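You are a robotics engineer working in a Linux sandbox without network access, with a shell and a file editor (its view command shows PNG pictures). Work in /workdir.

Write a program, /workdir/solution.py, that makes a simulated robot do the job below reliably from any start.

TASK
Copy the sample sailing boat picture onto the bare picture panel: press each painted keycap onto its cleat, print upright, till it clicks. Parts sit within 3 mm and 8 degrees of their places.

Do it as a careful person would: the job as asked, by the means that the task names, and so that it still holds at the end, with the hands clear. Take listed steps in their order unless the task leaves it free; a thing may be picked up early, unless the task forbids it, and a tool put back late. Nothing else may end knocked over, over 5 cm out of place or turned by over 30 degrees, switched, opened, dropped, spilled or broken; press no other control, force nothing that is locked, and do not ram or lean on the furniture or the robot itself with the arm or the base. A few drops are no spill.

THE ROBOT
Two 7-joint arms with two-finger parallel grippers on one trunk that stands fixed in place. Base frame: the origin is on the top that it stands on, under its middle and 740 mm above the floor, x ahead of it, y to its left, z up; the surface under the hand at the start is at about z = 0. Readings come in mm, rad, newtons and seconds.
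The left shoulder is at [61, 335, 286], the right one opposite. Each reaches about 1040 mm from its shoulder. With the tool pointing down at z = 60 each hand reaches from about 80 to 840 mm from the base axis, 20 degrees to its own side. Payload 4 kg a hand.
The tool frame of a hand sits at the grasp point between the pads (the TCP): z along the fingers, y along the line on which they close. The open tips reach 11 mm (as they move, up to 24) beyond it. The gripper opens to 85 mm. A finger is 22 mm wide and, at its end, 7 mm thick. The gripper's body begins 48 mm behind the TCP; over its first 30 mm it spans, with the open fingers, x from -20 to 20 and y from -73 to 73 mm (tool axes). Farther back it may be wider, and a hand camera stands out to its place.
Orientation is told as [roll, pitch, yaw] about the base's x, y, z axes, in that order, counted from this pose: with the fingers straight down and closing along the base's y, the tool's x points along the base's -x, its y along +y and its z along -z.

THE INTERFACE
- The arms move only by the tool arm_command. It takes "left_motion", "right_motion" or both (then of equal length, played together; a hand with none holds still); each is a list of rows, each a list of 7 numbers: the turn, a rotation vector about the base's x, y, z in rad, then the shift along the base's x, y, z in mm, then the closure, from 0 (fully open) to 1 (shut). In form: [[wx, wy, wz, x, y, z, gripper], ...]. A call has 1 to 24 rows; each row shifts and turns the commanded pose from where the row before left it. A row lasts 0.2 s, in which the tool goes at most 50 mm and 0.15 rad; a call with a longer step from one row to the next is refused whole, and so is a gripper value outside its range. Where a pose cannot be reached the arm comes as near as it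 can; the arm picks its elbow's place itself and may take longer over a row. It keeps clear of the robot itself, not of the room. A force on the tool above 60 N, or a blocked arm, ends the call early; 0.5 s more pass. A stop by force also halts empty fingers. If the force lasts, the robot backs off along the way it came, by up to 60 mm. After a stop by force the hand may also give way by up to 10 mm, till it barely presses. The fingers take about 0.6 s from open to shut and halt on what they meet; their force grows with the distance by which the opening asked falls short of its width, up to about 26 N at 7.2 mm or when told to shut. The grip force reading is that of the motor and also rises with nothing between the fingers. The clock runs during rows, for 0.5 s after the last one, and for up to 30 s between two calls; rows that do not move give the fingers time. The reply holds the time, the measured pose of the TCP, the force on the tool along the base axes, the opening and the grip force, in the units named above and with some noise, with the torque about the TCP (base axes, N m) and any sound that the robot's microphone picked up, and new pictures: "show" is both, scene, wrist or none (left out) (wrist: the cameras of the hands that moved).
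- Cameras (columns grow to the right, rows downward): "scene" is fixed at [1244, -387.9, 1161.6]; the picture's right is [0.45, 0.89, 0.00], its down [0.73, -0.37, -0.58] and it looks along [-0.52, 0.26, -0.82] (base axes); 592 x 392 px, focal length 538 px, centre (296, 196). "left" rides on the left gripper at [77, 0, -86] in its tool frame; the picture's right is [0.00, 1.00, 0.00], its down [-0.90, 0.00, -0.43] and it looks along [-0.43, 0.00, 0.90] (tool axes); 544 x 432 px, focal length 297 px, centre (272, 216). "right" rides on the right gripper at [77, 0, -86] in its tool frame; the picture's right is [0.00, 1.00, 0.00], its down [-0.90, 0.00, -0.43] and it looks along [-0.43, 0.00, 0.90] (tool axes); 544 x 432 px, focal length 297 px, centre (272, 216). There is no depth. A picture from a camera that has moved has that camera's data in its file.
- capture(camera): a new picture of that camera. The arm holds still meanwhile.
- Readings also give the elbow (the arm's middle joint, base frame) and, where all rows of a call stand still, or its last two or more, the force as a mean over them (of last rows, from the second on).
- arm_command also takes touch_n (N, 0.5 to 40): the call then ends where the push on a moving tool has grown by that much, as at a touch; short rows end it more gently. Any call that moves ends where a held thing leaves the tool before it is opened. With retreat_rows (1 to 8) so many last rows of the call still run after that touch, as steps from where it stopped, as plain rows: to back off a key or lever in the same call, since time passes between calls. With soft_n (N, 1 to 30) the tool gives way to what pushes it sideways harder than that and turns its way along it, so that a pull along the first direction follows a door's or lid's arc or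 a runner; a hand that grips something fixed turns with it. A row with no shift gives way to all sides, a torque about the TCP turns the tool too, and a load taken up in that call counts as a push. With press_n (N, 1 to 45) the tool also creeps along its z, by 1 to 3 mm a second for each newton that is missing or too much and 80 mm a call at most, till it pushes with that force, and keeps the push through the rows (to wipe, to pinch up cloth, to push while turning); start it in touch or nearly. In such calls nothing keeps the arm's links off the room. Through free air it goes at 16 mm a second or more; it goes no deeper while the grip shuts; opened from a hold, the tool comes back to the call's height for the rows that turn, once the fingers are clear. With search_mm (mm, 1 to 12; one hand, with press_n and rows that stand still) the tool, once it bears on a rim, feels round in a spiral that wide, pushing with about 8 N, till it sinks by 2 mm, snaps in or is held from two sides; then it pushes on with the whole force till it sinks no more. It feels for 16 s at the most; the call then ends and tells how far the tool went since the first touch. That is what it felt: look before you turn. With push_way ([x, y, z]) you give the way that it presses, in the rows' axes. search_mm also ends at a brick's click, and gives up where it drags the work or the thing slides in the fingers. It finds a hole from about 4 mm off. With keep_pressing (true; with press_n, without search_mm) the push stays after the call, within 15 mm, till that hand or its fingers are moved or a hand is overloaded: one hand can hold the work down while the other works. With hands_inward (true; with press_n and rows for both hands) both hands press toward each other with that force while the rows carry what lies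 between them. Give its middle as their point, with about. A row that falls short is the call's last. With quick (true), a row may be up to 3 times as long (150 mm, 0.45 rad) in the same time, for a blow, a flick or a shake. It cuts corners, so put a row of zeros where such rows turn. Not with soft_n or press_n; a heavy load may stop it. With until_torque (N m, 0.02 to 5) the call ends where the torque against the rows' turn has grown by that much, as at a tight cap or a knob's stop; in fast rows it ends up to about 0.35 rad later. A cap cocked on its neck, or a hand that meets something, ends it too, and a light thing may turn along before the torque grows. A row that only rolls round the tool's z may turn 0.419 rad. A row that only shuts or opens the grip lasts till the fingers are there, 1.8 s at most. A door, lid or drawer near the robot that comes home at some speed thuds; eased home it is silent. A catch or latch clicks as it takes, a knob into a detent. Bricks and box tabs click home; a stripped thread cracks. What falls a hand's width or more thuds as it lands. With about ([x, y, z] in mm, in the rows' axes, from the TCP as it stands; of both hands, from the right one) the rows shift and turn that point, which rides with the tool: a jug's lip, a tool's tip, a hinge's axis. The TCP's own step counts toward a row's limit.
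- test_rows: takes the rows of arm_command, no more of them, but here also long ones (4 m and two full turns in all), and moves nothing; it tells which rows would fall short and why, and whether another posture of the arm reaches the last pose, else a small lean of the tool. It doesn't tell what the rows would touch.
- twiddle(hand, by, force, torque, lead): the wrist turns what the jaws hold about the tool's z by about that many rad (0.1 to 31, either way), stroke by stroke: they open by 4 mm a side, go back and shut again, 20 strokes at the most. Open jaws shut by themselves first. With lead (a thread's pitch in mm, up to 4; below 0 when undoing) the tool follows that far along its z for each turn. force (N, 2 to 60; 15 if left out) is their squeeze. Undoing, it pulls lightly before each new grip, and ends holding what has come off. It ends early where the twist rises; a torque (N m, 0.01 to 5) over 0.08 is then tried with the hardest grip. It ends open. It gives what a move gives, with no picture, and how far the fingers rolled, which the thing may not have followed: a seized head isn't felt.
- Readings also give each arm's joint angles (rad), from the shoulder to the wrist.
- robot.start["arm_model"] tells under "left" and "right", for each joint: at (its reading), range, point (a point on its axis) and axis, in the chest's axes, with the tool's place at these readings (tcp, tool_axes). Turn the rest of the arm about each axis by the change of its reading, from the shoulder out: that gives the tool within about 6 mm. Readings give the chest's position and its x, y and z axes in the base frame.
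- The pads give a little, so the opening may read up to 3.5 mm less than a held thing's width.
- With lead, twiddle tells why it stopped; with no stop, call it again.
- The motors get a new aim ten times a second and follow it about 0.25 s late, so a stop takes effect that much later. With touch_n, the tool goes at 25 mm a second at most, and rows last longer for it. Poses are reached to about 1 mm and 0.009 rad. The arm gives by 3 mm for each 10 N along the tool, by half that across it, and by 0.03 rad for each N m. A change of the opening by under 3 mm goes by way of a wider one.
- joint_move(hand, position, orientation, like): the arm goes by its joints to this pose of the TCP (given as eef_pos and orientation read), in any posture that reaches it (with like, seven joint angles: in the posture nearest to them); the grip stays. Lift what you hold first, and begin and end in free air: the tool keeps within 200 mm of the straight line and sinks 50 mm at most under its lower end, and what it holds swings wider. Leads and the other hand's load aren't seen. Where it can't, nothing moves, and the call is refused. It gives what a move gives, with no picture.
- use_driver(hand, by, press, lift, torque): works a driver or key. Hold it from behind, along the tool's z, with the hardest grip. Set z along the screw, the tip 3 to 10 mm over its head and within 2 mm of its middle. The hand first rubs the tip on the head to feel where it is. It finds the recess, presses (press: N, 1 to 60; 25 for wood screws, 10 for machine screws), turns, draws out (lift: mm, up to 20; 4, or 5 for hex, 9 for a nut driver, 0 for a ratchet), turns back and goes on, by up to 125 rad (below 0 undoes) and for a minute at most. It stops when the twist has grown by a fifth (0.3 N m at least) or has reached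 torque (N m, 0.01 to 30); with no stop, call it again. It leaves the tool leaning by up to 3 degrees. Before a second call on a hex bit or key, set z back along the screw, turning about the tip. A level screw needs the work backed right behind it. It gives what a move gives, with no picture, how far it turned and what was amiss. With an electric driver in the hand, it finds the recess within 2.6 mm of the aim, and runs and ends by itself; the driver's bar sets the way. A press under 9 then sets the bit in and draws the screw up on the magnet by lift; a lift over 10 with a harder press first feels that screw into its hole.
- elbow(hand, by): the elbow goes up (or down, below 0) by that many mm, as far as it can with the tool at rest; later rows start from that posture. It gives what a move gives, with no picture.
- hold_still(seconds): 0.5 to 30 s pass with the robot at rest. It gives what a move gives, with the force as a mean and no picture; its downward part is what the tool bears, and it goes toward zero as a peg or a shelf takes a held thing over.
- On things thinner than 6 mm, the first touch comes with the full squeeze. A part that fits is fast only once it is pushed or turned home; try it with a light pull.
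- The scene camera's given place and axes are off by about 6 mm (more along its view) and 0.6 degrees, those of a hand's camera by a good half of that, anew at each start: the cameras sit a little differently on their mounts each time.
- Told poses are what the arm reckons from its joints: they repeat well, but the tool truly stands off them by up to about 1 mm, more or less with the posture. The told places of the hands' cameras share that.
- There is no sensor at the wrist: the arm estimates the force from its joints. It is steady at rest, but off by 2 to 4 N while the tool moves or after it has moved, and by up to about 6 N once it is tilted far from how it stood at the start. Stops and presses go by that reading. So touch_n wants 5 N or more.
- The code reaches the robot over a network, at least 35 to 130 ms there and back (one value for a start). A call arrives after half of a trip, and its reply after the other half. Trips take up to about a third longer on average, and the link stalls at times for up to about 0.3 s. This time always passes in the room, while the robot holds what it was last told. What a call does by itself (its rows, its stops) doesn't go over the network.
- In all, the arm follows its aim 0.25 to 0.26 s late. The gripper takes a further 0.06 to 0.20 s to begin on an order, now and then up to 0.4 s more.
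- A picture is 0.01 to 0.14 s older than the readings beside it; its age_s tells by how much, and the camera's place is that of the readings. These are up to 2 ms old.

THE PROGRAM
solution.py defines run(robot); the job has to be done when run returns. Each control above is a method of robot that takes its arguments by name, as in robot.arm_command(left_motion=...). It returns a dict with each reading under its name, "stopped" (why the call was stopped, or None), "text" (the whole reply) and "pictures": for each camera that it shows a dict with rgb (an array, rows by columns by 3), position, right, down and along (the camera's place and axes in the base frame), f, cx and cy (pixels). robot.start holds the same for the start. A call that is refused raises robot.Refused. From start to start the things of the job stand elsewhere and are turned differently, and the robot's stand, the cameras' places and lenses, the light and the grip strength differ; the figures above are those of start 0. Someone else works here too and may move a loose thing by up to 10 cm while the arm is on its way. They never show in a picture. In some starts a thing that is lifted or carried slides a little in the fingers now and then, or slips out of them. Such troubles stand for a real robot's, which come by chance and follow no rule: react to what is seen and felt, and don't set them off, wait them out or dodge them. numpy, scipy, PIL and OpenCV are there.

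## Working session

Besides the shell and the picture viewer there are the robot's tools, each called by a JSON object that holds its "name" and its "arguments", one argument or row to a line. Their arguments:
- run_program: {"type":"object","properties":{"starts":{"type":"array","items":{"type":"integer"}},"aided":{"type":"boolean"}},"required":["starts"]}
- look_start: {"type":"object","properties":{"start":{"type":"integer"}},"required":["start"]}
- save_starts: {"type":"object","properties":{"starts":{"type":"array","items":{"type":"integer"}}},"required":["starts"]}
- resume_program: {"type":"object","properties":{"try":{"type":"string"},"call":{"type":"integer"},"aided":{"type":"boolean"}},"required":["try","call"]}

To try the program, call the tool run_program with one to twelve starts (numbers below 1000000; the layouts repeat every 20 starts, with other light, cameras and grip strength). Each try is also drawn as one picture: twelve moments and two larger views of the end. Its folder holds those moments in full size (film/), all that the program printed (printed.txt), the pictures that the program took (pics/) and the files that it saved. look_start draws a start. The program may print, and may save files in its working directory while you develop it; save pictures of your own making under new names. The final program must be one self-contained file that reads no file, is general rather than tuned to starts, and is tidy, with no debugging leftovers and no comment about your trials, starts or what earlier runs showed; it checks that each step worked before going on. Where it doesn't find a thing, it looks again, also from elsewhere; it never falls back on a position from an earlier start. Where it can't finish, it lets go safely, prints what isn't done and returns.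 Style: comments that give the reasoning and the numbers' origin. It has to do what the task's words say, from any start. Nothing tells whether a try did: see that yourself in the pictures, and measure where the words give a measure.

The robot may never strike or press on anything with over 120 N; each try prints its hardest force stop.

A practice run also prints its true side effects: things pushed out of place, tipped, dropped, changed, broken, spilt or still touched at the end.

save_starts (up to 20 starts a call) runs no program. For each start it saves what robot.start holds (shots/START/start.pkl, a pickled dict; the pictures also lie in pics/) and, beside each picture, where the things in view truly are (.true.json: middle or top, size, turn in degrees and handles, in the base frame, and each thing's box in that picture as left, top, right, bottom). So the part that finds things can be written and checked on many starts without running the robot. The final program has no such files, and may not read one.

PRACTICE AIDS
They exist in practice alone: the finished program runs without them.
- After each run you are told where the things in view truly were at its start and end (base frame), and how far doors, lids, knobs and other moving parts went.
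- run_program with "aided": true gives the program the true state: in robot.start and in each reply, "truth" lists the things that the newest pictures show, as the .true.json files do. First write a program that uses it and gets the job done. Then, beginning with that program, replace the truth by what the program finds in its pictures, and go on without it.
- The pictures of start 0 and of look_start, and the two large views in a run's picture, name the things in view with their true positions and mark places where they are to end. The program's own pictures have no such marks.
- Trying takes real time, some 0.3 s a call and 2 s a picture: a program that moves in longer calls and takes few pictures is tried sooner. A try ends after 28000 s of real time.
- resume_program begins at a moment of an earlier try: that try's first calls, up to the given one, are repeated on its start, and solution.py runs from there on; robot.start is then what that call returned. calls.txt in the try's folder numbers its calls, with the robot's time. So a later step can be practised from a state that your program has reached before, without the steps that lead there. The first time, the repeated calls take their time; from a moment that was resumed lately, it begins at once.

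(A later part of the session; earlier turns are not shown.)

```bash
cd /workdir && cat src/60_bench.py src/70_stock.py
```

```text
# ---------------------------------------------------------------------------------------------
# Getting about at the bench
# ---------------------------------------------------------------------------------------------

WALL_Y = 450.0                  # the wall behind the sample, at the table's long edge
CAMERA = np.array([77.0, 0.0, -86.0])       # tool frame
IN_SIGHT = np.array([18.0, 0.0, 70.0])      # tool frame: mid-picture, 165 mm from the camera
PANEL_RATING = 0.4              # the true pose rates 0.5 to 0.8, a wrong one under 0.3


class Bench:
    """The two arms and the large things among which they move."""

    def __init__(self, robot):
        self.robot = robot
        self.arms = [Arm(robot, "left"), Arm(robot, "right")]
        self.parked = set()
        self.panel = self.sample = self.board = None
        self.side = 0               # +1 where the sample and the wall are on the left
        self.filled = set()

    def other(self, arm):
        return self.arms[arm is self.arms[0]]

    def tall_boxes(self):
        """The sample, its easel, the wall, and the robot's post and feet."""
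        boxes = [(Pose([0, 0, 450]), [55, 55, 450])]
        boxes += [(Pose(arm.shoulder * [1, 1, 0]), [48, 48, 200]) for arm in self.arms]
        if not self.side:
            return boxes
        if self.sample:
            picture, half_width = self.sample, PANEL_SIZE[0] / 2 + 3
        else:       # not seen yet: keep off all of the place beyond the panel's head
            picture = self.panel @ Pose([0, 235, SAMPLE_Z - FACE_Z], about_x(SAMPLE_SLOPE))
            half_width = 160
        foot = level(*picture.origin[:2], 0, picture.yaw)
        return boxes + [(picture @ Pose([0, 0, -5]), [half_width, PANEL_SIZE[1] / 2 + 3, 20]),
                        (foot @ Pose([0, 15, 0]), [half_width, 102, 28]),
                        (foot @ Pose([0, 60, 0]), [half_width - 20, 50, 130]),
                        (Pose([0, self.side * (WALL_Y + 100), 0]), [2000, 100, 2000])]

    def room(self, arm):
        """What is in the way of an arm's travel; before a parked arm sets out, the other one parks."""
        other = self.other(arm)
        joints = self.parking(other) if arm in self.parked and other not in self.parked else other.joints
        return Obstacles(self.tall_boxes() + other.boxes(joints))

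    @staticmethod
    def parking(arm):
        """Upper arm upright and hand pointing ahead, high over the sample and the other arm's wrist."""
        return np.array([0.1, 0.1, 0, 1.25, 0, 0.85, np.clip(arm.joints[6], -2.6, 2.6)])

    def posture(self, arm, goal, then=()):
        """Joints that hold the hand aloft over a goal and can go on to it and beyond; or None."""
        room = self.room(arm)
        poses = [arm.aloft(goal), goal, *then]
        if not all(arm.reaches(pose) and room.hand_gap(pose, HAND_BALLS) > 0 for pose in poses):
            return None
        return next((joints for joints in arm.postures(poses[0]) if arm.slack(joints, room).min() > 6
                     and arm.foresee(steps_along(poses), room, joints) is not None), None)

    def routes(self, arm, posture):
        """Postures that lead to this one: none, or one over the middle of the bench."""
        yield [posture]
        for x, y, z in ((470, 60, 200), (330, 150, 260), (440, 200, 400), (420, -60, 150)):
            hub = next(arm.postures(Pose([x, y * arm.side, z], FINGERS_DOWN)))
            for part in (0.5, 0, 1):        # the hand turns half and half, after the hub, or before it
                yield [np.r_[hub[:6], arm.joints[6] + part * (posture[6] - arm.joints[6])], posture]

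    def is_easy(self, arm, steps, then=()):
        """Whether the arm can follow these steps and poses, and ends neither cramped nor twisted."""
        room = self.room(arm)
        joints = arm.foresee(steps + steps_along([steps[-1], *then]), room, arm.joints)
        return (joints is not None and abs(joints[2]) < max(1.0, abs(arm.joints[2]) + 0.1)
                and arm.slack(joints, room).min() > LEEWAY)

    def straight_way(self, arm, goal, then):
        """Steps up, across and down to a goal, or None."""
        if arm.tool.near(goal, 15, 0.25):
            steps = steps_between(arm.tool, goal)
        else:
            steps = steps_along([arm.tool, arm.aloft(arm.tool), arm.aloft(goal), goal])
        return steps if self.is_easy(arm, steps, then) else None

    def curved_way(self, arm, posture, goal, then=()):
        """Steps to a goal through a posture over it, or None.

        Rows along the joints' own way come first. They leave the elbow to the robot; where that
        will not do, the arm goes to the posture by its joints at once, and the steps start there.
        """
        for route in self.routes(arm, posture):
            curve = [arm.aloft(arm.chain(joints)[0]) for joints in arm.arc([arm.joints, *route])]
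            steps = steps_along([arm.tool, arm.aloft(arm.tool), *curve, goal])
            if self.is_easy(arm, steps, then):
                return steps
        return steps_between(arm.tool, goal) if self.swing_to(arm, posture) else None

    def swing_to(self, arm, posture):
        """Get into a posture by the joints, if need be from higher up; tells if that worked."""
        room, height = self.room(arm), arm.aloft(arm.tool).origin[2]
        for route, rise in itertools.product(self.routes(arm, posture), (5, 35, 80)):
            steps = steps_between(arm.tool, arm.tool.shifted(max(height + rise - arm.tool.origin[2], 0) * UP))
            start = arm.foresee(steps, room, arm.joints)
            if start is not None and arm.can_swing([start, *route], room):
                arm.move(steps)
                if all(arm.swing(joints) for joints in route):
                    return True
        return False

    def way_to(self, arm, goals, then=()):
        """Steps to the first of these goals that the arm can get to, and from there through then."""
        for goal in itertools.islice(filter(arm.reaches, goals), 40):
            steps = self.straight_way(arm, goal, then)
            if not steps and (posture := self.posture(arm, goal, then)) is not None:
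                steps = self.curved_way(arm, posture, goal, then)
            if steps:
                return steps
        raise Setback(f"no way for the {arm.name} arm")

    def yaws_near(self, arm, count=12):
        """Yaws all round, those nearest to the hand's own first."""
        turns = sorted(wrap(np.arange(count) * 2 * np.pi / count), key=abs)
        return tool_angles(arm.tool.axes)[0] + np.array(turns)

    def park(self, arm):
        if arm not in self.parked:
            posture = self.parking(arm)
            steps = self.curved_way(arm, posture, arm.chain(posture)[0])
            if not steps:
                raise Setback(f"no way to park the {arm.name} arm")
            arm.move(steps)
            self.parked.add(arm)

    def engage(self, arm):
        """One arm works at a time."""
        self.park(self.other(arm))
        self.parked.discard(arm)

    def look_from(self, arm, goals, then=()):
        self.engage(arm)
        return arm.look(self.way_to(arm, goals, then), FULL_OPENING)

    def sight_poses(self, arm, point, yaws):
        """Poses from which the hand camera sees a point close up, the most upright first.

        The hand leans toward the shoulder for a far point, and away from it for a near one.
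        """
        out = (point - arm.shoulder) * [1, 1, 0]
        hinge = np.cross(out, UP) / length(out) * (1 if length(out) > 450 else -1)
        for lean, yaw in itertools.product((0, 0.25, 0.45, 0.6, 0.75), yaws):
            axes = turn(lean * hinge) @ tool_axes(yaw)
            pose = Pose(point - axes @ IN_SIGHT, axes)
            pose = pose.shifted(UP * max(0, 72 + 40 * lean - pose.origin[2]))   # clear of the panel
            ray = point - pose.outer(CAMERA)
            if arm.reaches(pose) and ray[2] < -0.6 * length(ray):               # not too flat
                yield pose

    def find_panel(self, views):
        panel, rating = spot_panel(views, self.filled)
        if rating > PANEL_RATING:
            self.panel = panel
        return rating > PANEL_RATING

    def seek_panel(self, arm):
        """Look for the panel from high up, at one place after the other."""
        self.engage(arm)
        for x, y in ((500, 0), (400, 60), (620, -60), (620, 60), (400, -60)):
            view = arm.look(self.way_to(arm, [Pose([x, y, 300], tool_axes(yaw)) for yaw in self.yaws_near(arm)]))
            if self.find_panel([view]):
                return
        raise Setback("the panel was not found")

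    def track_panel(self, view, filled):
        """Measure the panel anew: it lies loose, and pressing shifts it a little."""
        panel, rating = climb(panel_score([view], filled), self.panel, [3, 3, 0, 0, 0, 0.015], 5, 40)
        if rating < PANEL_RATING:
            return False
        self.panel, _ = fit_outlines([view], panel, panel_solids(filled), (4, 2, 2))
        return True

    def circle_panel(self, arm):
        """Pictures of the cleats from four sides, places and heights."""
        views, seen = [], []
        for place in ([-45, -45, 100], [45, -45, 135], [45, 10, 100], [-45, 10, 135]):
            yaws = [yaw for yaw in self.yaws_near(arm, 4)
                    if all(abs(wrap(yaw - old)) > 0.5 for old in seen)]
            views.append(self.look_from(arm, [Pose(self.panel.outer(place), tool_axes(yaw))
                                              for yaw in [*yaws, *self.yaws_near(arm, 8)[1:]]]))
            seen.append(tool_angles(arm.tool.axes)[0])
        return views

    def calibrate(self, arm):
        """Find how the hand camera sits on its mount; gives the arm's pictures of the table.

        An error of the mount turns with the hand while the panel stays, so both can be told.
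        """
        for _ in range(3):
            close, wide = self.circle_panel(arm), self.sweep(arm)
            panel, _ = climb(panel_score(close, self.filled), self.panel, [5, 5, 0, 0, 0, 0.02], 6, 40)
            panel, share = fit_outlines(close + wide[1:4], panel, panel_solids(self.filled),
                                        (9, 6, 4, 2, 2), calibrate=True)
            if share > 0.6:         # 0.8 is usual
                self.panel = panel
                return wide
            arm.calibration.mount[:] = 0
            self.seek_panel(arm)
        raise Setback(f"the {arm.name} camera's pictures of the panel do not agree")

    def find_board(self, views):
        """Find the grey board, and by it each hand camera's colour cast."""
        board, rating = spot_board(views, self.panel, self.side)
        if rating < PANEL_RATING:
            return False
        self.board = board
        flat = grid(np.linspace(-380, 380, 60), np.linspace(-140, 140, 20))
        points = board.outer(np.c_[flat, np.zeros(len(flat))])
        points = points[np.abs(self.panel.inner(points)[:, 0]) > 170]
        for arm in self.arms:
            own = [(view, view.project(points)) for view in views if view.grey is arm.calibration.grey]
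            arm.calibration.grey[:] = np.median(np.vstack(
                [sample(np.dstack(view.tones[1:]), pixels)[view.shows(pixels)] for view, pixels in own]), 0)
        return True

    def get_bearings(self):
        """Find the large things and calibrate the cameras; gives pictures of the whole table."""
        views = [View(picture, Calibration(), None if name == "scene" else FULL_OPENING)
                 for name, picture in self.robot.start["pictures"].items()]
        if not self.find_panel(views):
            self.seek_panel(min(self.arms, key=lambda arm: abs(arm.tool.origin[1])))
        self.side = 1 if np.cos(self.panel.yaw) > 0 else -1     # the panel's head is toward the sample
        self.find_sample()
        arms = self.arms[::-self.side]
        views = [view for arm in arms for view in self.calibrate(arm)]
        if not self.find_board(views):
            views = [view for arm in arms for view in self.sweep(arm, [0, 0, 50])]
            if not self.find_board(views):
                raise Setback("the work board was not found")
        return views

    def find_sample(self):
        arm = self.arms[self.side > 0]
        facing = tool_axes(self.side * np.pi / 2, -0.45)
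        for x, y, z in ((0, 90, 250), (-60, 40, 280), (60, 0, 280)):
            place = [self.panel.origin[0] + x, self.side * y, z]
            view = self.look_from(arm, [Pose(place, facing)])
            sample_pose, rating = spot_sample(view, self.side)
            if rating > PANEL_RATING:
                self.sample = sample_pose
                return view
        raise Setback("the sample was not found")

    def sweep(self, arm, shift=(0, 0, 0)):
        """Overlapping pictures, at about a pixel a mm, of this arm's half of the table."""
        y = (110 if arm.side == self.side else 170) * arm.side
        stations = [Pose(np.add([x, y, 200], shift), tool_axes(0, pitch))
                    for x, pitch in ((200, 0.1), (350, 0), (500, 0), (650, -0.05), (770, -0.25))]
        return [self.look_from(arm, [pose, pose.shifted([-40, 0, 0])]) for pose in stations[::-1]]


# ---------------------------------------------------------------------------------------------
# Keeping track of the loose keycaps
# ---------------------------------------------------------------------------------------------

CAP_RATING = 0.3                # a keycap at its true pose rates 0.5 to 0.85
SEEN_RATING = 0.15              # on the panel, whose glow tints it, 0.25 and more
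PAINT_SHARE = 0.15              # of a keycap that is there, a quarter or more shows its paint


class Stock(Bench):
    """The bench with the keycaps that lie about on it."""

    def __init__(self, robot):
        super().__init__(robot)
        self.loose = []
        self.searches = 0           # how often the table has been gone over for missing ones

    def panel_boxes(self):
        body = (self.panel @ Pose([0, 0, -PANEL_SIZE[2] / 2]), PANEL_SIZE / 2 + [1, 1, 0])
        bars = [(self.panel @ Pose(middle), half + [1, 1, 0]) for middle, half in frame_bars()]
        mounted = [(self.panel @ seat(slot), cap_half(slot.kind) - [CAP_TAPER, CAP_TAPER, 0])
                   for slot in self.filled]
        cleats = [(self.panel @ Pose([slot.x, slot.y, 0]), [*cap_half(slot.kind)[:2] - CLEAT_INSET, CLEAT_HEIGHT])
                  for slot in SLOTS]
        return [body] + bars + mounted + cleats

    def clutter(self, without=None):
        """Boxes round all that stands or lies on the table and the board."""
        return self.tall_boxes() + self.panel_boxes() + [
            (cap.pose, cap_half(cap.kind) + [0.5, 0.5, 0]) for cap in self.loose if cap is not without]

    def obstacles(self, without=None):
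        board = (self.board @ Pose([0, 0, -BOARD_SIZE[2] / 2]), BOARD_SIZE / 2 + [0.5, 0.5, 0])
        return Obstacles(self.clutter(without) + [board])

    def ground(self, points):
        """The height of the table, the board, the panel or a mounted keycap under each of these points."""
        def over(thing, half):
            return np.all(np.abs(thing.inner(points)[..., :2]) < half[:2], axis=-1)

        heights = [BOARD_SIZE[2] * over(self.board, BOARD_SIZE / 2), FACE_Z * over(self.panel, PANEL_SIZE / 2)]
        heights += [PICTURE_Z * over(self.panel @ seat(slot), cap_half(slot.kind) - CAP_TAPER)
                    for slot in self.filled]
        return np.max(heights, axis=0)

    def is_level(self, place, reach):
        return np.ptp(self.ground(place + rectangle(reach, reach, 0))) == 0

    def mask(self, view):
        """Mark the things in a picture that have the keycaps' colours but are no loose keycaps."""
        for pose, half in self.tall_boxes()[:-1]:
            view.mark_known(pose.outer(box_corners(half)))
        for middle, half in frame_bars():
            view.mark_known(self.panel.outer(middle + box_corners(half + 1.5)))
        view.mark_known(self.panel.outer(MAST * [2, 1, 1]))
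        # A mounted keycap is also white by print or glare and brown by the panel's glow. A fallen
        # one may lie on top of it, so there the paint is only kept from making a patch.
        for slot in self.filled:
            view.mark_known((self.panel @ seat(slot)).outer(box_corners(cap_half(slot.kind) + [1, 1, 0])),
                            (slot.kind.paint, "white", "brown"), PATCH_LIKENESS - 0.01)

    def is_mounted(self, view, cap):
        """Whether, as this view has it, a keycap may well be one of those on their cleats."""
        place = self.panel.inner(view.on_plane(view.project(cap.pose.origin), FACE_Z + CAP_HEIGHT / 2))
        return cap.pose.tilt < 0.3 and any(
            np.all(np.abs(place - seat(slot).origin) < 0.7 * cap_half(slot.kind))
            for slot in self.filled if slot.kind == cap.kind)

    def is_gone(self, view, cap):
        """Whether a listed keycap is not to be seen where it should be."""
        pixels = view.project(cap.pose.outer(cap_corners(cap.kind)))
        sight = np.linspace(cap.pose.origin, view.camera.origin, 40)
        return (view.shows(pixels).all() and Obstacles(self.clutter(cap)).gap(sight) > 0
                and paint_share(view, cap.kind, cap.pose) < PAINT_SHARE)

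    def is_short_of(self, paint):
        return (sum(cap.kind.paint == paint for cap in [*self.loose, *self.filled])
                < sum(slot.kind.paint == paint for slot in SLOTS))

    def convinces(self, views, cap, least):
        """Whether a fit shows a loose keycap; off the panel it has to rate better than least.

        One that has tumbled among the mounted ones fits poorly; so while it stays missing, each
        search from the third on makes do with less there.
        """
        if cap.pose.origin[2] > FACE_Z:
            allowance = 0.05 * max(self.searches - 2, 0) * self.is_short_of(cap.kind.paint)
            least = max(CAP_RATING - allowance, SEEN_RATING)
        return cap.rating > least and not all(self.is_mounted(view, cap) for view in views)

    def take_stock(self, view):
        """Bring the list of loose keycaps up to date with a picture."""
        self.mask(view)
        self.loose = [cap for cap in self.loose if not (self.is_gone(view, cap) or self.is_mounted(view, cap))]
        for blob in find_blobs(view):
            place = view.on_plane(blob.pixel, CAP_HEIGHT)
            on_table = 20 < place[0] < 1020 and -380 < self.side * place[1] < WALL_Y - 20
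            if not on_table or length(place - view.camera.origin) > 480:     # beyond, a keycap is 10 pixels
                continue
            # Glare makes a white patch on any paint.
            listed = [Likeness(cap.kind).rating(view, cap.pose) for cap in self.loose
                      if blob.paint in (cap.kind.paint, "white") and self.covers(view, cap, blob.pixel)]
            if listed and (max(listed) > CAP_RATING or not view.shows(blob.hull, 3).all()):
                continue
            # The patch may be just a part of a lost keycap, or two that touch; then its middle is off.
            for scope in (3, 15) if self.is_short_of(blob.paint) else (3,):
                cap = fit_cap([view], blob.paint, blob.pixel, self.ground, scope)
                if self.convinces([view], cap, CAP_RATING + 0.1):
                    self.note(cap)
                    break

    @staticmethod
    def covers(view, cap, pixel):
        outline = cv2.convexHull(view.project(cap.pose.outer(cap_corners(cap.kind))).astype(np.float32))
        return cv2.pointPolygonTest(outline, tuple(map(float, pixel)), False) >= 0

    def note(self, cap):
        """List a keycap in place of any that was thought to lie there."""
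        def within(a, b):
            return np.all(np.abs(b.pose.inner(a.pose.origin)) < cap_half(b.kind) + 3)

        self.loose = [old for old in self.loose if not (within(old, cap) or within(cap, old))] + [cap]

    def forget(self, cap):
        self.loose = [old for old in self.loose if old is not cap]

    def identify(self, views, cap):
        """Measure anew the keycap of this paint that lies nearest to where cap was seen."""
        self.take_stock(views[0])
        self.forget(cap)
        expected = views[0].project(cap.pose.origin)
        blobs = sorted((blob for blob in find_blobs(views[0]) if blob.paint == cap.kind.paint
                        and length(blob.pixel - expected) < 40 + cap_half(cap.kind)[0]),
                       key=lambda blob: length(blob.pixel - expected))
        # Shade may break up its patch, or a neighbour run into it; so the old place is tried too.
        for pixel in [blob.pixel for blob in blobs[:1]] + [expected]:
            found = fit_cap(views, cap.kind.paint, pixel, self.ground)
            if self.convinces(views, found, CAP_RATING):
                self.note(found)
                return found
        return None

    def free_spots(self, arm, kind):
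        """Level places with room round them, best where the arm can lean every way."""
        clutter, reach = Obstacles(self.clutter()), cap_half(kind)[0]
        spots = []
        for x, y in grid(range(200, 720, 25), range(-280, 200, 25)):
            spot = np.array([x, self.side * y, 0.0])
            spot[2] = self.ground(spot)
            room = clutter.gap(spot[None] + 10 * UP, table=False) - reach
            if self.is_level(spot, reach + 20) and spot[2] < FACE_Z and room > 20:
                cramp = abs(length((spot - arm.shoulder)[:2]) - 480) + max(350 - x, 0)
                spots.append((cramp - 2 * min(room, 100), spot))
        chosen = []
        for _, spot in sorted(spots, key=lambda pair: pair[0]):
            if all(length(spot - other) > 60 for other in chosen):
                chosen.append(spot)
        return chosen[:6]
```

```bash
cd /workdir && cat src/80_job.py
```

```text
# ---------------------------------------------------------------------------------------------
# The job
# ---------------------------------------------------------------------------------------------

TOUCH = 8.0                     # N; the force reading strays by up to 4 while the tool moves
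PRESS = 30.0                    # N; a keycap clicks at about 13
GIVE = 0.75                     # mm a newton that the arm has to be ordered into a press
# Opened deep between two rows, the fingers' backs lever the neighbours off their cleats. With the
# keycap so far over the face they are clear, and it is still round its own cleat.
RELEASE_HEIGHT = CLEAT_HEIGHT - 1
# Where to try next if a keycap hangs on its cleat's rim; the cleat takes it from 1.5 mm off.
HOPS = ((0, 0), (0, 0), (2, 0), (-2, 0), (0, 1.5), (0, -1.5))
ON_THE_CLEAT = (0, 3.5)         # from there a keycap's wall comes down on the cleat's flat top
MOST_STEPS, MOST_SEARCHES = 120, 8      # without setbacks the job takes under 30 steps

Held = namedtuple("Held", "arm kind grip opening")


class Job(Stock):
    def __init__(self, robot):
        super().__init__(robot)
        self.held = None
        self.troubles = []          # the places of the keycaps with which something went wrong
        self.tried = []             # the holds that were planned then, as (arm, tool)
        self.planned = []
        self.cocked = set()         # slots whose keycap would not be pressed home
        self.unheard = 0            # clicks that pressing has shown not to be missing

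    def free_slots(self, kind):
        return [slot for slot in SLOTS if slot.kind == kind and slot not in self.filled]

    def effort(self, arm, place):
        """How awkward a place is for an arm, in mm beyond its easy reach; a change of arms counts."""
        distance = length((place - arm.shoulder)[:2])
        return max(distance - 700, 300 - distance, 0) + 40 * (arm in self.parked)

    def failures(self, cap):
        return sum(length(cap.pose.origin - place) < 20 for place in self.troubles)

    def next_cap(self, patience):
        """The keycap to deal with next, among those that have failed no more than patience times.

        Plain cases come first, which makes room for the others, and failed ones come last.
        Square keycaps come early too, as the fingers are wider than they are.
        """
        def awkwardness(cap):
            place = cap.pose.origin
            effort = min(self.effort(arm, place) + 0.02 * length(place - arm.shoulder) for arm in self.arms)
            return effort + 100 * cap.pose.tilt + 500 * self.failures(cap) + 30 * (cap.kind.units > 1)

        paints = {slot.kind.paint for slot in SLOTS if slot not in self.filled}
        wanted = [cap for cap in self.loose if cap.kind.paint in paints and self.failures(cap) <= patience]
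        # What has fallen on the panel is in the way of all others.
        strays = [cap for cap in wanted if cap.pose.origin[2] > FACE_Z]
        return min(strays or wanted, key=awkwardness, default=None)

    def look_at(self, place, height=0, unlike=None, yaw=0):
        """A picture of a place by the arm that has it easier, from another side than unlike."""
        fixed = Obstacles(self.tall_boxes() + self.panel_boxes()[:5])

        def suits(pose):
            camera = pose.outer(CAMERA)
            return ((unlike is None or length(camera - unlike.camera.origin) > 70)
                    and fixed.hand_gap(pose, hand_balls(FULL_OPENING)) > 5)

        def hidden(pose):
            return fixed.gap(np.linspace(place, pose.outer(CAMERA), 40)[4:], table=False) < 10

        for arm in sorted(self.arms, key=lambda arm: self.effort(arm, place)):
            poses = [pose.shifted(height * UP) for pose in self.sight_poses(arm, place, self.yaws_near(arm) + yaw)]
            poses = sorted(filter(suits, poses), key=hidden)
            if any(self.posture(arm, pose) is not None for pose in poses[:12]):
                view = self.look_from(arm, poses)
                if self.ground(place) >= FACE_Z and not self.track_panel(view, self.filled):
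                    self.seek_panel(arm)
                return view
        raise Setback(f"no arm gets a view of {place.round()}")

    def over_seat(self, slot, grip):
        """The tool's pose that holds a keycap home on its cleat."""
        return self.panel @ seat(slot) @ grip.inverse()

    def mounting_poses(self, arm, kind, grip):
        return [self.over_seat(slot, grip) for slot in self.free_slots(kind)]

    def set_down_poses(self, arm, kind, grip):
        """Poses in which a held keycap, or else a fingertip, all but touches a free spot."""
        obstacles, spots = self.obstacles(), self.free_spots(arm, kind)
        corners = grip.outer(cap_corners(kind))
        width = np.ptp(corners[:, 1])
        points = np.vstack([corners, hand_balls(width)[:, :3]])
        leans = set_down_leans(kind, grip)
        leans = [lean for lean in leans if lean[0] < leans[0][0] + 1][::2]
        for (_, pitch, roll), spot, yaw in itertools.product(leans, spots, self.yaws_near(arm, 8)):
            axes = tool_axes(yaw, pitch, roll)
            pose = Pose(spot - axes @ grip.origin, axes)
            pose = pose.shifted(UP * (spot[2] + 1 - pose.outer(points)[:, 2].min()))
            if (arm.reaches(pose) and obstacles.hand_gap(pose, hand_balls(width + 12)) > 0.5
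                    and obstacles.hand_gap(pose, HAND_BALLS) > 4):
                yield pose

    def plan(self, cap):
        """Choose the arm, the hold, and whether the keycap goes to its cleat or first to a free spot."""
        if not self.free_slots(cap.kind):
            raise Setback(f"no cleat is free for a {cap.kind.name}")
        if cap.kind == SPACE and cap.pose.tilt > 1.5 and cap.pose.origin[2] < FACE_Z:
            raise Setback("the space bar is too long to be taken by its ends and turned over")
        options = []
        for hold in holds(cap):
            arms = [arm for arm in self.arms if arm.reaches(hold.tool) and arm.reaches(backed_off(hold.tool))]
            leans = arms and set_down_leans(cap.kind, hold.grip)
            for arm in arms:
                cost = hold.cost + 0.3 * (arm in self.parked) + 0.06 * angle_between(arm.tool.axes, hold.tool.axes)
                cost -= 0.15 * arm.tool.near(backed_off(hold.tool), 10, 0.12)
                cost += 2 * sum(arm is other and hold.tool.near(tool, 15, 0.18) for other, tool in self.tried)
                if hold.fair:
                    options.append((cost, arm, hold, True))
                if leans:
                    options.append((cost + 1 + leans[0][0], arm, hold, False))
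        obstacles, tries = self.obstacles(without=cap), Counter()
        for _, arm, hold, direct in sorted(options, key=lambda option: option[0]):
            hold = tries[arm, direct] < 25 and with_room(hold, obstacles)
            if not hold:
                continue
            tries[arm, direct] += 1
            if self.posture(arm, backed_off(hold.tool), [hold.tool, arm.aloft(hold.tool)]) is None:
                continue
            goals = (self.mounting_poses if direct else self.set_down_poses)(arm, cap.kind, hold.grip)
            if any(self.posture(arm, goal) is not None for goal in itertools.islice(goals, 8)):
                self.planned = [(arm, hold.tool)]
                return arm, hold, direct
        raise Setback(f"no way to take the {cap.kind.name}")

    def study(self, cap):
        """Measure a keycap from two sides and plan; this ends with an open hand ready over it."""
        views = [self.look_at(cap.pose.origin, yaw=self.failures(cap))]
        for _ in range(6):
            newest = views[-1]
            apart = [view for view in views if length(view.camera.origin - newest.camera.origin) > 45]
            found = self.identify([newest] + apart[-1:], cap)
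            if not found:
                raise Setback(f"the {cap.kind.name} is not where it was seen")
            cap, place = found, found.pose.origin
            # One picture is enough to plan by only if the keycap plainly lies flat in the open.
            plain = (cap.pose.tilt < 0.1 and cap.rating > 0.5 and self.free_slots(cap.kind)
                     and self.is_level(place, 12) and place[2] < FACE_Z)
            if apart and self.slot_under(cap):
                return cap, None
            if apart or plain:
                arm, hold, direct = self.plan(cap)
                ready = backed_off(hold.tool)
                if apart and arm.tool.near(ready, 12, 0.16):
                    return cap, (arm, hold, direct)
                if apart or length(ready.outer(CAMERA) - newest.camera.origin) > 55:
                    views.append(self.look_from(arm, [ready], [hold.tool, arm.aloft(hold.tool)]))
                    continue
            views.append(self.look_at(place, unlike=newest))
        raise Setback(f"the pictures of the {cap.kind.name} do not agree")

    def slot_under(self, cap):
        """The slot on whose cleat a keycap sits the right way up, if any."""
        poses = [cap.pose] if cap.kind.legend else turned_alike(cap.kind, cap.pose)
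        return next((slot for slot in self.free_slots(cap.kind) for pose in poses
                     if pose.near(self.panel @ seat(slot), 3.5, 0.14) and slot not in self.cocked), None)

    def pick(self, arm, cap, hold):
        arm.move(steps_between(arm.tool, backed_off(hold.tool)), hold.opening, rest=2)
        if arm.feel(hold.tool.origin - arm.tool.origin, TOUCH, 5) > 3:
            raise Setback(f"the fingers met something on the way to the {cap.kind.name}")
        if not arm.tool.near(hold.tool, 1.2, 0.03):
            arm.settle(hold.tool)
        arm.set_fingers(0)
        self.forget(cap)
        # The taper and the give of the pads take up to 5 mm off the width.
        if not -6 < arm.opening - hold.width < 1.5:
            arm.set_fingers(hold.opening)
            raise Setback(f"the fingers missed the {cap.kind.name}")
        # The fingers centre the keycap between them; any other miss of the hand stays in the grip.
        grip = Pose(arm.tool.inner(hold.tool.outer(hold.grip.origin)) * [1, 0, 1], hold.grip.axes)
        self.held = Held(arm, cap.kind, grip, arm.opening)
        arm.load = np.c_[grip.outer(cap_corners(cap.kind)), np.full(8, 6.0)]    # it may slide so far
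        self.cocked.clear()
        if arm.feel(10 * UP, 1.5 * TOUCH, 5) > 6:
            self.let_go(hold.opening)
            raise Setback(f"the {cap.kind.name} did not come up")

    def let_go(self, opening, rise=22):
        arm, self.held = self.held.arm, None
        arm.set_fingers(opening)
        arm.move(steps_between(arm.tool, arm.tool.shifted(rise * UP), 12))

    def set_down(self):
        """Put the held keycap on a free spot, if it can be with its print up; gives the spot."""
        arm, kind, grip, _ = self.held
        arm.move(self.way_to(arm, (pose.shifted(12 * UP) for pose in self.set_down_poses(arm, kind, grip))), rest=1)
        arm.feel(-14 * UP, TOUCH - 2, 2)
        place = arm.tool.outer(grip.origin)
        self.let_go(arm.opening + 12)
        return place

    def carry_to_panel(self):
        """Bring the held keycap over a free cleat and measure both there; gives that slot."""
        arm, kind, grip, opening = self.held
        for _ in range(3):
            poses = [pose.shifted(25 * UP) for pose in self.mounting_poses(arm, kind, grip)]
            view = arm.look(self.way_to(arm, poses))
            if self.track_panel(view, self.filled):
                break
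            self.seek_panel(arm)
        else:
            raise Setback("the panel could not be measured")
        # If it has slid down in the fingers, its taper has let them shut further. Their
        # reading goes in steps of 0.4 mm.
        slid = max(opening - arm.opening - 0.4, 0) * CAP_HEIGHT / (2 * CAP_TAPER)
        grip, rating = fit_held(view, kind, arm.tool, grip @ Pose([0, 0, -slid]))
        if rating < CAP_RATING or slid > CAP_HEIGHT:
            raise Setback(f"the {kind.name} does not sit in the fingers as it should")
        self.held = Held(arm, kind, grip, arm.opening)
        return min(self.free_slots(kind),
                   key=lambda slot: length(self.over_seat(slot, grip).origin - arm.tool.origin))

    def touch_down(self, slot, hop):
        """Lower the held keycap, hop off its cleat's middle; gives how high over the face it bears."""
        arm, _, grip, _ = self.held
        home = self.over_seat(slot, grip).shifted(self.panel.axes[:, :2] @ hop)
        arm.settle(home.shifted((CLEAT_HEIGHT + 4) * UP))
        beyond = 3.0            # makes about 6 N: enough to slide over the cleat's chamfer
        way = home.origin[2] - beyond - arm.tool.origin[2]
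        return arm.feel(way * UP, TOUCH, 1.5) - beyond

    def mount(self):
        """Ease the held keycap onto a free cleat, let it go, and press it home from above."""
        for hop in HOPS:
            slot = self.carry_to_panel()
            arm, kind, grip, _ = self.held
            if self.touch_down(slot, hop) < CLEAT_HEIGHT / 2:
                break
            # It hangs on the rim, or it sits lower in the fingers than thought: feel which.
            arm.move([arm.tool.shifted(7 * UP)])
            slid = self.touch_down(slot, ON_THE_CLEAT) - CLEAT_HEIGHT
            if slid > 5:        # more than that would have shown in the opening
                self.troubles.clear()       # whatever has fallen there gets another go
                raise Setback(f"something lies on the cleat of the {kind.name}")
            self.held = Held(arm, kind, grip @ Pose([0, 0, -slid]), arm.opening)
        else:
            raise Setback(f"the {kind.name} does not go onto its cleat")
        rise = self.over_seat(slot, grip).origin[2] + RELEASE_HEIGHT - arm.tool.origin[2]
        arm.move([arm.tool.shifted(rise * UP)])
        self.let_go(arm.opening + 5, rise=12)       # a change under 3 mm would open them wide
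        home = self.press(slot)
        view = self.look_down(self.filled | {slot})
        cap = self.seen_on(view, slot)
        if not home or cap.rating < SEEN_RATING or self.slot_under(cap) != slot:
            self.note(cap)
            raise Setback(f"the {kind.name} " + ("is not seen in its place" if home else "is not home"))
        self.filled.add(slot)
        self.take_stock(view)

    def press(self, slot):
        """Press on a slot's keycap with the shut fingertips; tells if it is then as low as it should be."""
        top = (self.panel @ seat(slot)).origin + (CAP_HEIGHT / 2 + tip_reach(0)) * UP
        for arm in sorted(self.arms, key=lambda arm: arm in self.parked):
            goals = sorted((Pose(top + 9 * UP, tool_axes(self.panel.yaw + yaw)) for yaw in (0, np.pi)),
                           key=lambda goal: angle_between(goal.axes, arm.tool.axes))
            if any(self.posture(arm, goal) is not None for goal in goals):
                break
        self.engage(arm)
        arm.move(self.way_to(arm, goals))
        arm.set_fingers(0)
        beyond = PRESS * GIVE
        height = arm.feel((top[2] - beyond - arm.tool.origin[2]) * UP, PRESS, 2.5, back=12) - beyond
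        if height > 1.8:        # the arm knows its height to about 1 mm
            self.cocked.add(slot)
        return abs(height) <= 1.8

    def look_down(self, filled):
        """A picture of the panel from where the hand is, which also measures the panel anew."""
        arm = self.working_arm()
        view = arm.look([arm.tool.shifted(40 * UP)], FULL_OPENING)
        self.track_panel(view, filled)
        return view

    def missing_clicks(self):
        return len(self.filled) - sum(arm.clicks for arm in self.arms) - self.unheard

    def press_again(self):
        """Where a keycap was heard to pop off, press them, the nearest first, till it has clicked again."""
        hand = self.panel.inner(self.working_arm().tool.origin)
        for slot in sorted(self.filled, key=lambda slot: length(np.maximum(
                np.abs(hand - seat(slot).origin)[:2] - cap_half(slot.kind)[:2], 0))):
            if self.missing_clicks() > 0 and not self.press(slot):
                self.filled.remove(slot)
                raise Setback(f"the {slot.kind.name} has come off")
        self.unheard += self.missing_clicks()

    def seen_on(self, view, slot):
        likeness = Likeness(slot.kind)
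        poses = turned_alike(slot.kind, self.panel @ seat(slot))
        # An X reads the same after half a turn.
        pose, _ = max((climb(likeness.score([view]), pose, [0.7, 0.7, 0, 0, 0, 0.02], 5, 30)
                       for pose in (poses[:2] if slot.kind == KEY_X else poses)), key=lambda result: result[1])
        return Cap(slot.kind, pose, likeness.rating(view, pose))

    def check_picture(self):
        """A last look at the whole picture; a slot that does not show its paint is free again."""
        view = self.look_at(self.panel.origin, height=130)
        for slot in SLOTS:
            pose = self.panel @ seat(slot)
            if view.shows(view.project(pose.origin), 6) and paint_share(view, slot.kind, pose) < PAINT_SHARE:
                self.filled.remove(slot)
                raise Setback(f"the {slot.kind.name} is not seen in its place")

    def working_arm(self):
        return next((arm for arm in self.arms if arm not in self.parked), self.arms[self.side > 0])

    def advance(self, cap):
        """Bring a keycap one step on: onto its cleat, or to where it is easier to take."""
        cap, plan = self.study(cap)
        if plan is None:
            slot = self.slot_under(cap)
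            if not self.press(slot):
                raise Setback(f"the {cap.kind.name} is not home")
            self.filled.add(slot)
            self.forget(cap)
            return
        arm, hold, direct = plan
        self.pick(arm, cap, hold)
        if direct:
            self.mount()
        else:
            self.take_stock(self.look_at(self.set_down()))

    def recover(self):
        """After a setback: raise the hand, free it, and see what lies where that happened."""
        arm = self.working_arm()
        place = arm.tool.origin * [1, 1, 0]
        if self.held and arm.opening < 6:
            self.held = None
        arm.move(steps_between(arm.tool, arm.aloft(arm.tool), shift=15))
        if self.held:
            self.take_stock(self.look_at(self.set_down()))
        self.take_stock(self.look_at(place, height=110))

    def search(self):
        """Go over the panel and the whole table again, each time from other places."""
        self.searches += 1
        self.seek_panel(self.working_arm())
        self.take_stock(self.look_at(self.panel.origin, height=110, yaw=self.searches))
        shift = ([-50, 0, 20], [40, 40, -30], [0, -40, 50])[self.searches % 3]
        for arm in sorted(self.arms, key=lambda arm: arm in self.parked):
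            for view in self.sweep(arm, shift):
                self.take_stock(view)

    def work(self):
        for view in self.get_bearings():
            self.take_stock(view)
        upset = False
        for _ in range(MOST_STEPS):
            cap, self.planned = None, []
            try:
                if upset or self.held:
                    upset = False
                    self.recover()
                    continue
                upset = True
                if self.missing_clicks():
                    self.press_again()
                elif len(self.filled) == len(SLOTS):
                    self.check_picture()
                    return
                elif cap := self.next_cap(patience=2 + self.searches):
                    self.advance(cap)
                elif self.searches < MOST_SEARCHES:
                    self.search()
                else:
                    return
                upset = False
            except Setback as setback:
                print(f"Setback: {setback}.")
                self.troubles.append(cap.pose.origin if cap else np.zeros(3))
                self.tried += self.planned

    def leave(self):
        """Put down what is still held, at worst right where it is, and take the hands away."""
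        try:
            if self.held:
                self.set_down()
        except Setback:
            if self.held:
                self.held.arm.feel(-self.held.arm.tool.origin[2] * UP, TOUCH, 4)
                self.let_go(self.held.arm.opening + 5)
        for arm in self.arms:
            self.park(arm)


def run(robot):
    job = Job(robot)
    for stage in (job.work, job.leave):
        try:
            stage()
        except Setback as setback:
            print(f"Cannot go on: {setback}.")
    missing = [slot.kind.name for slot in SLOTS if slot not in job.filled]
    print("Not done: " + ", ".join(missing) if missing else "Done: all keycaps are clicked on.")
```

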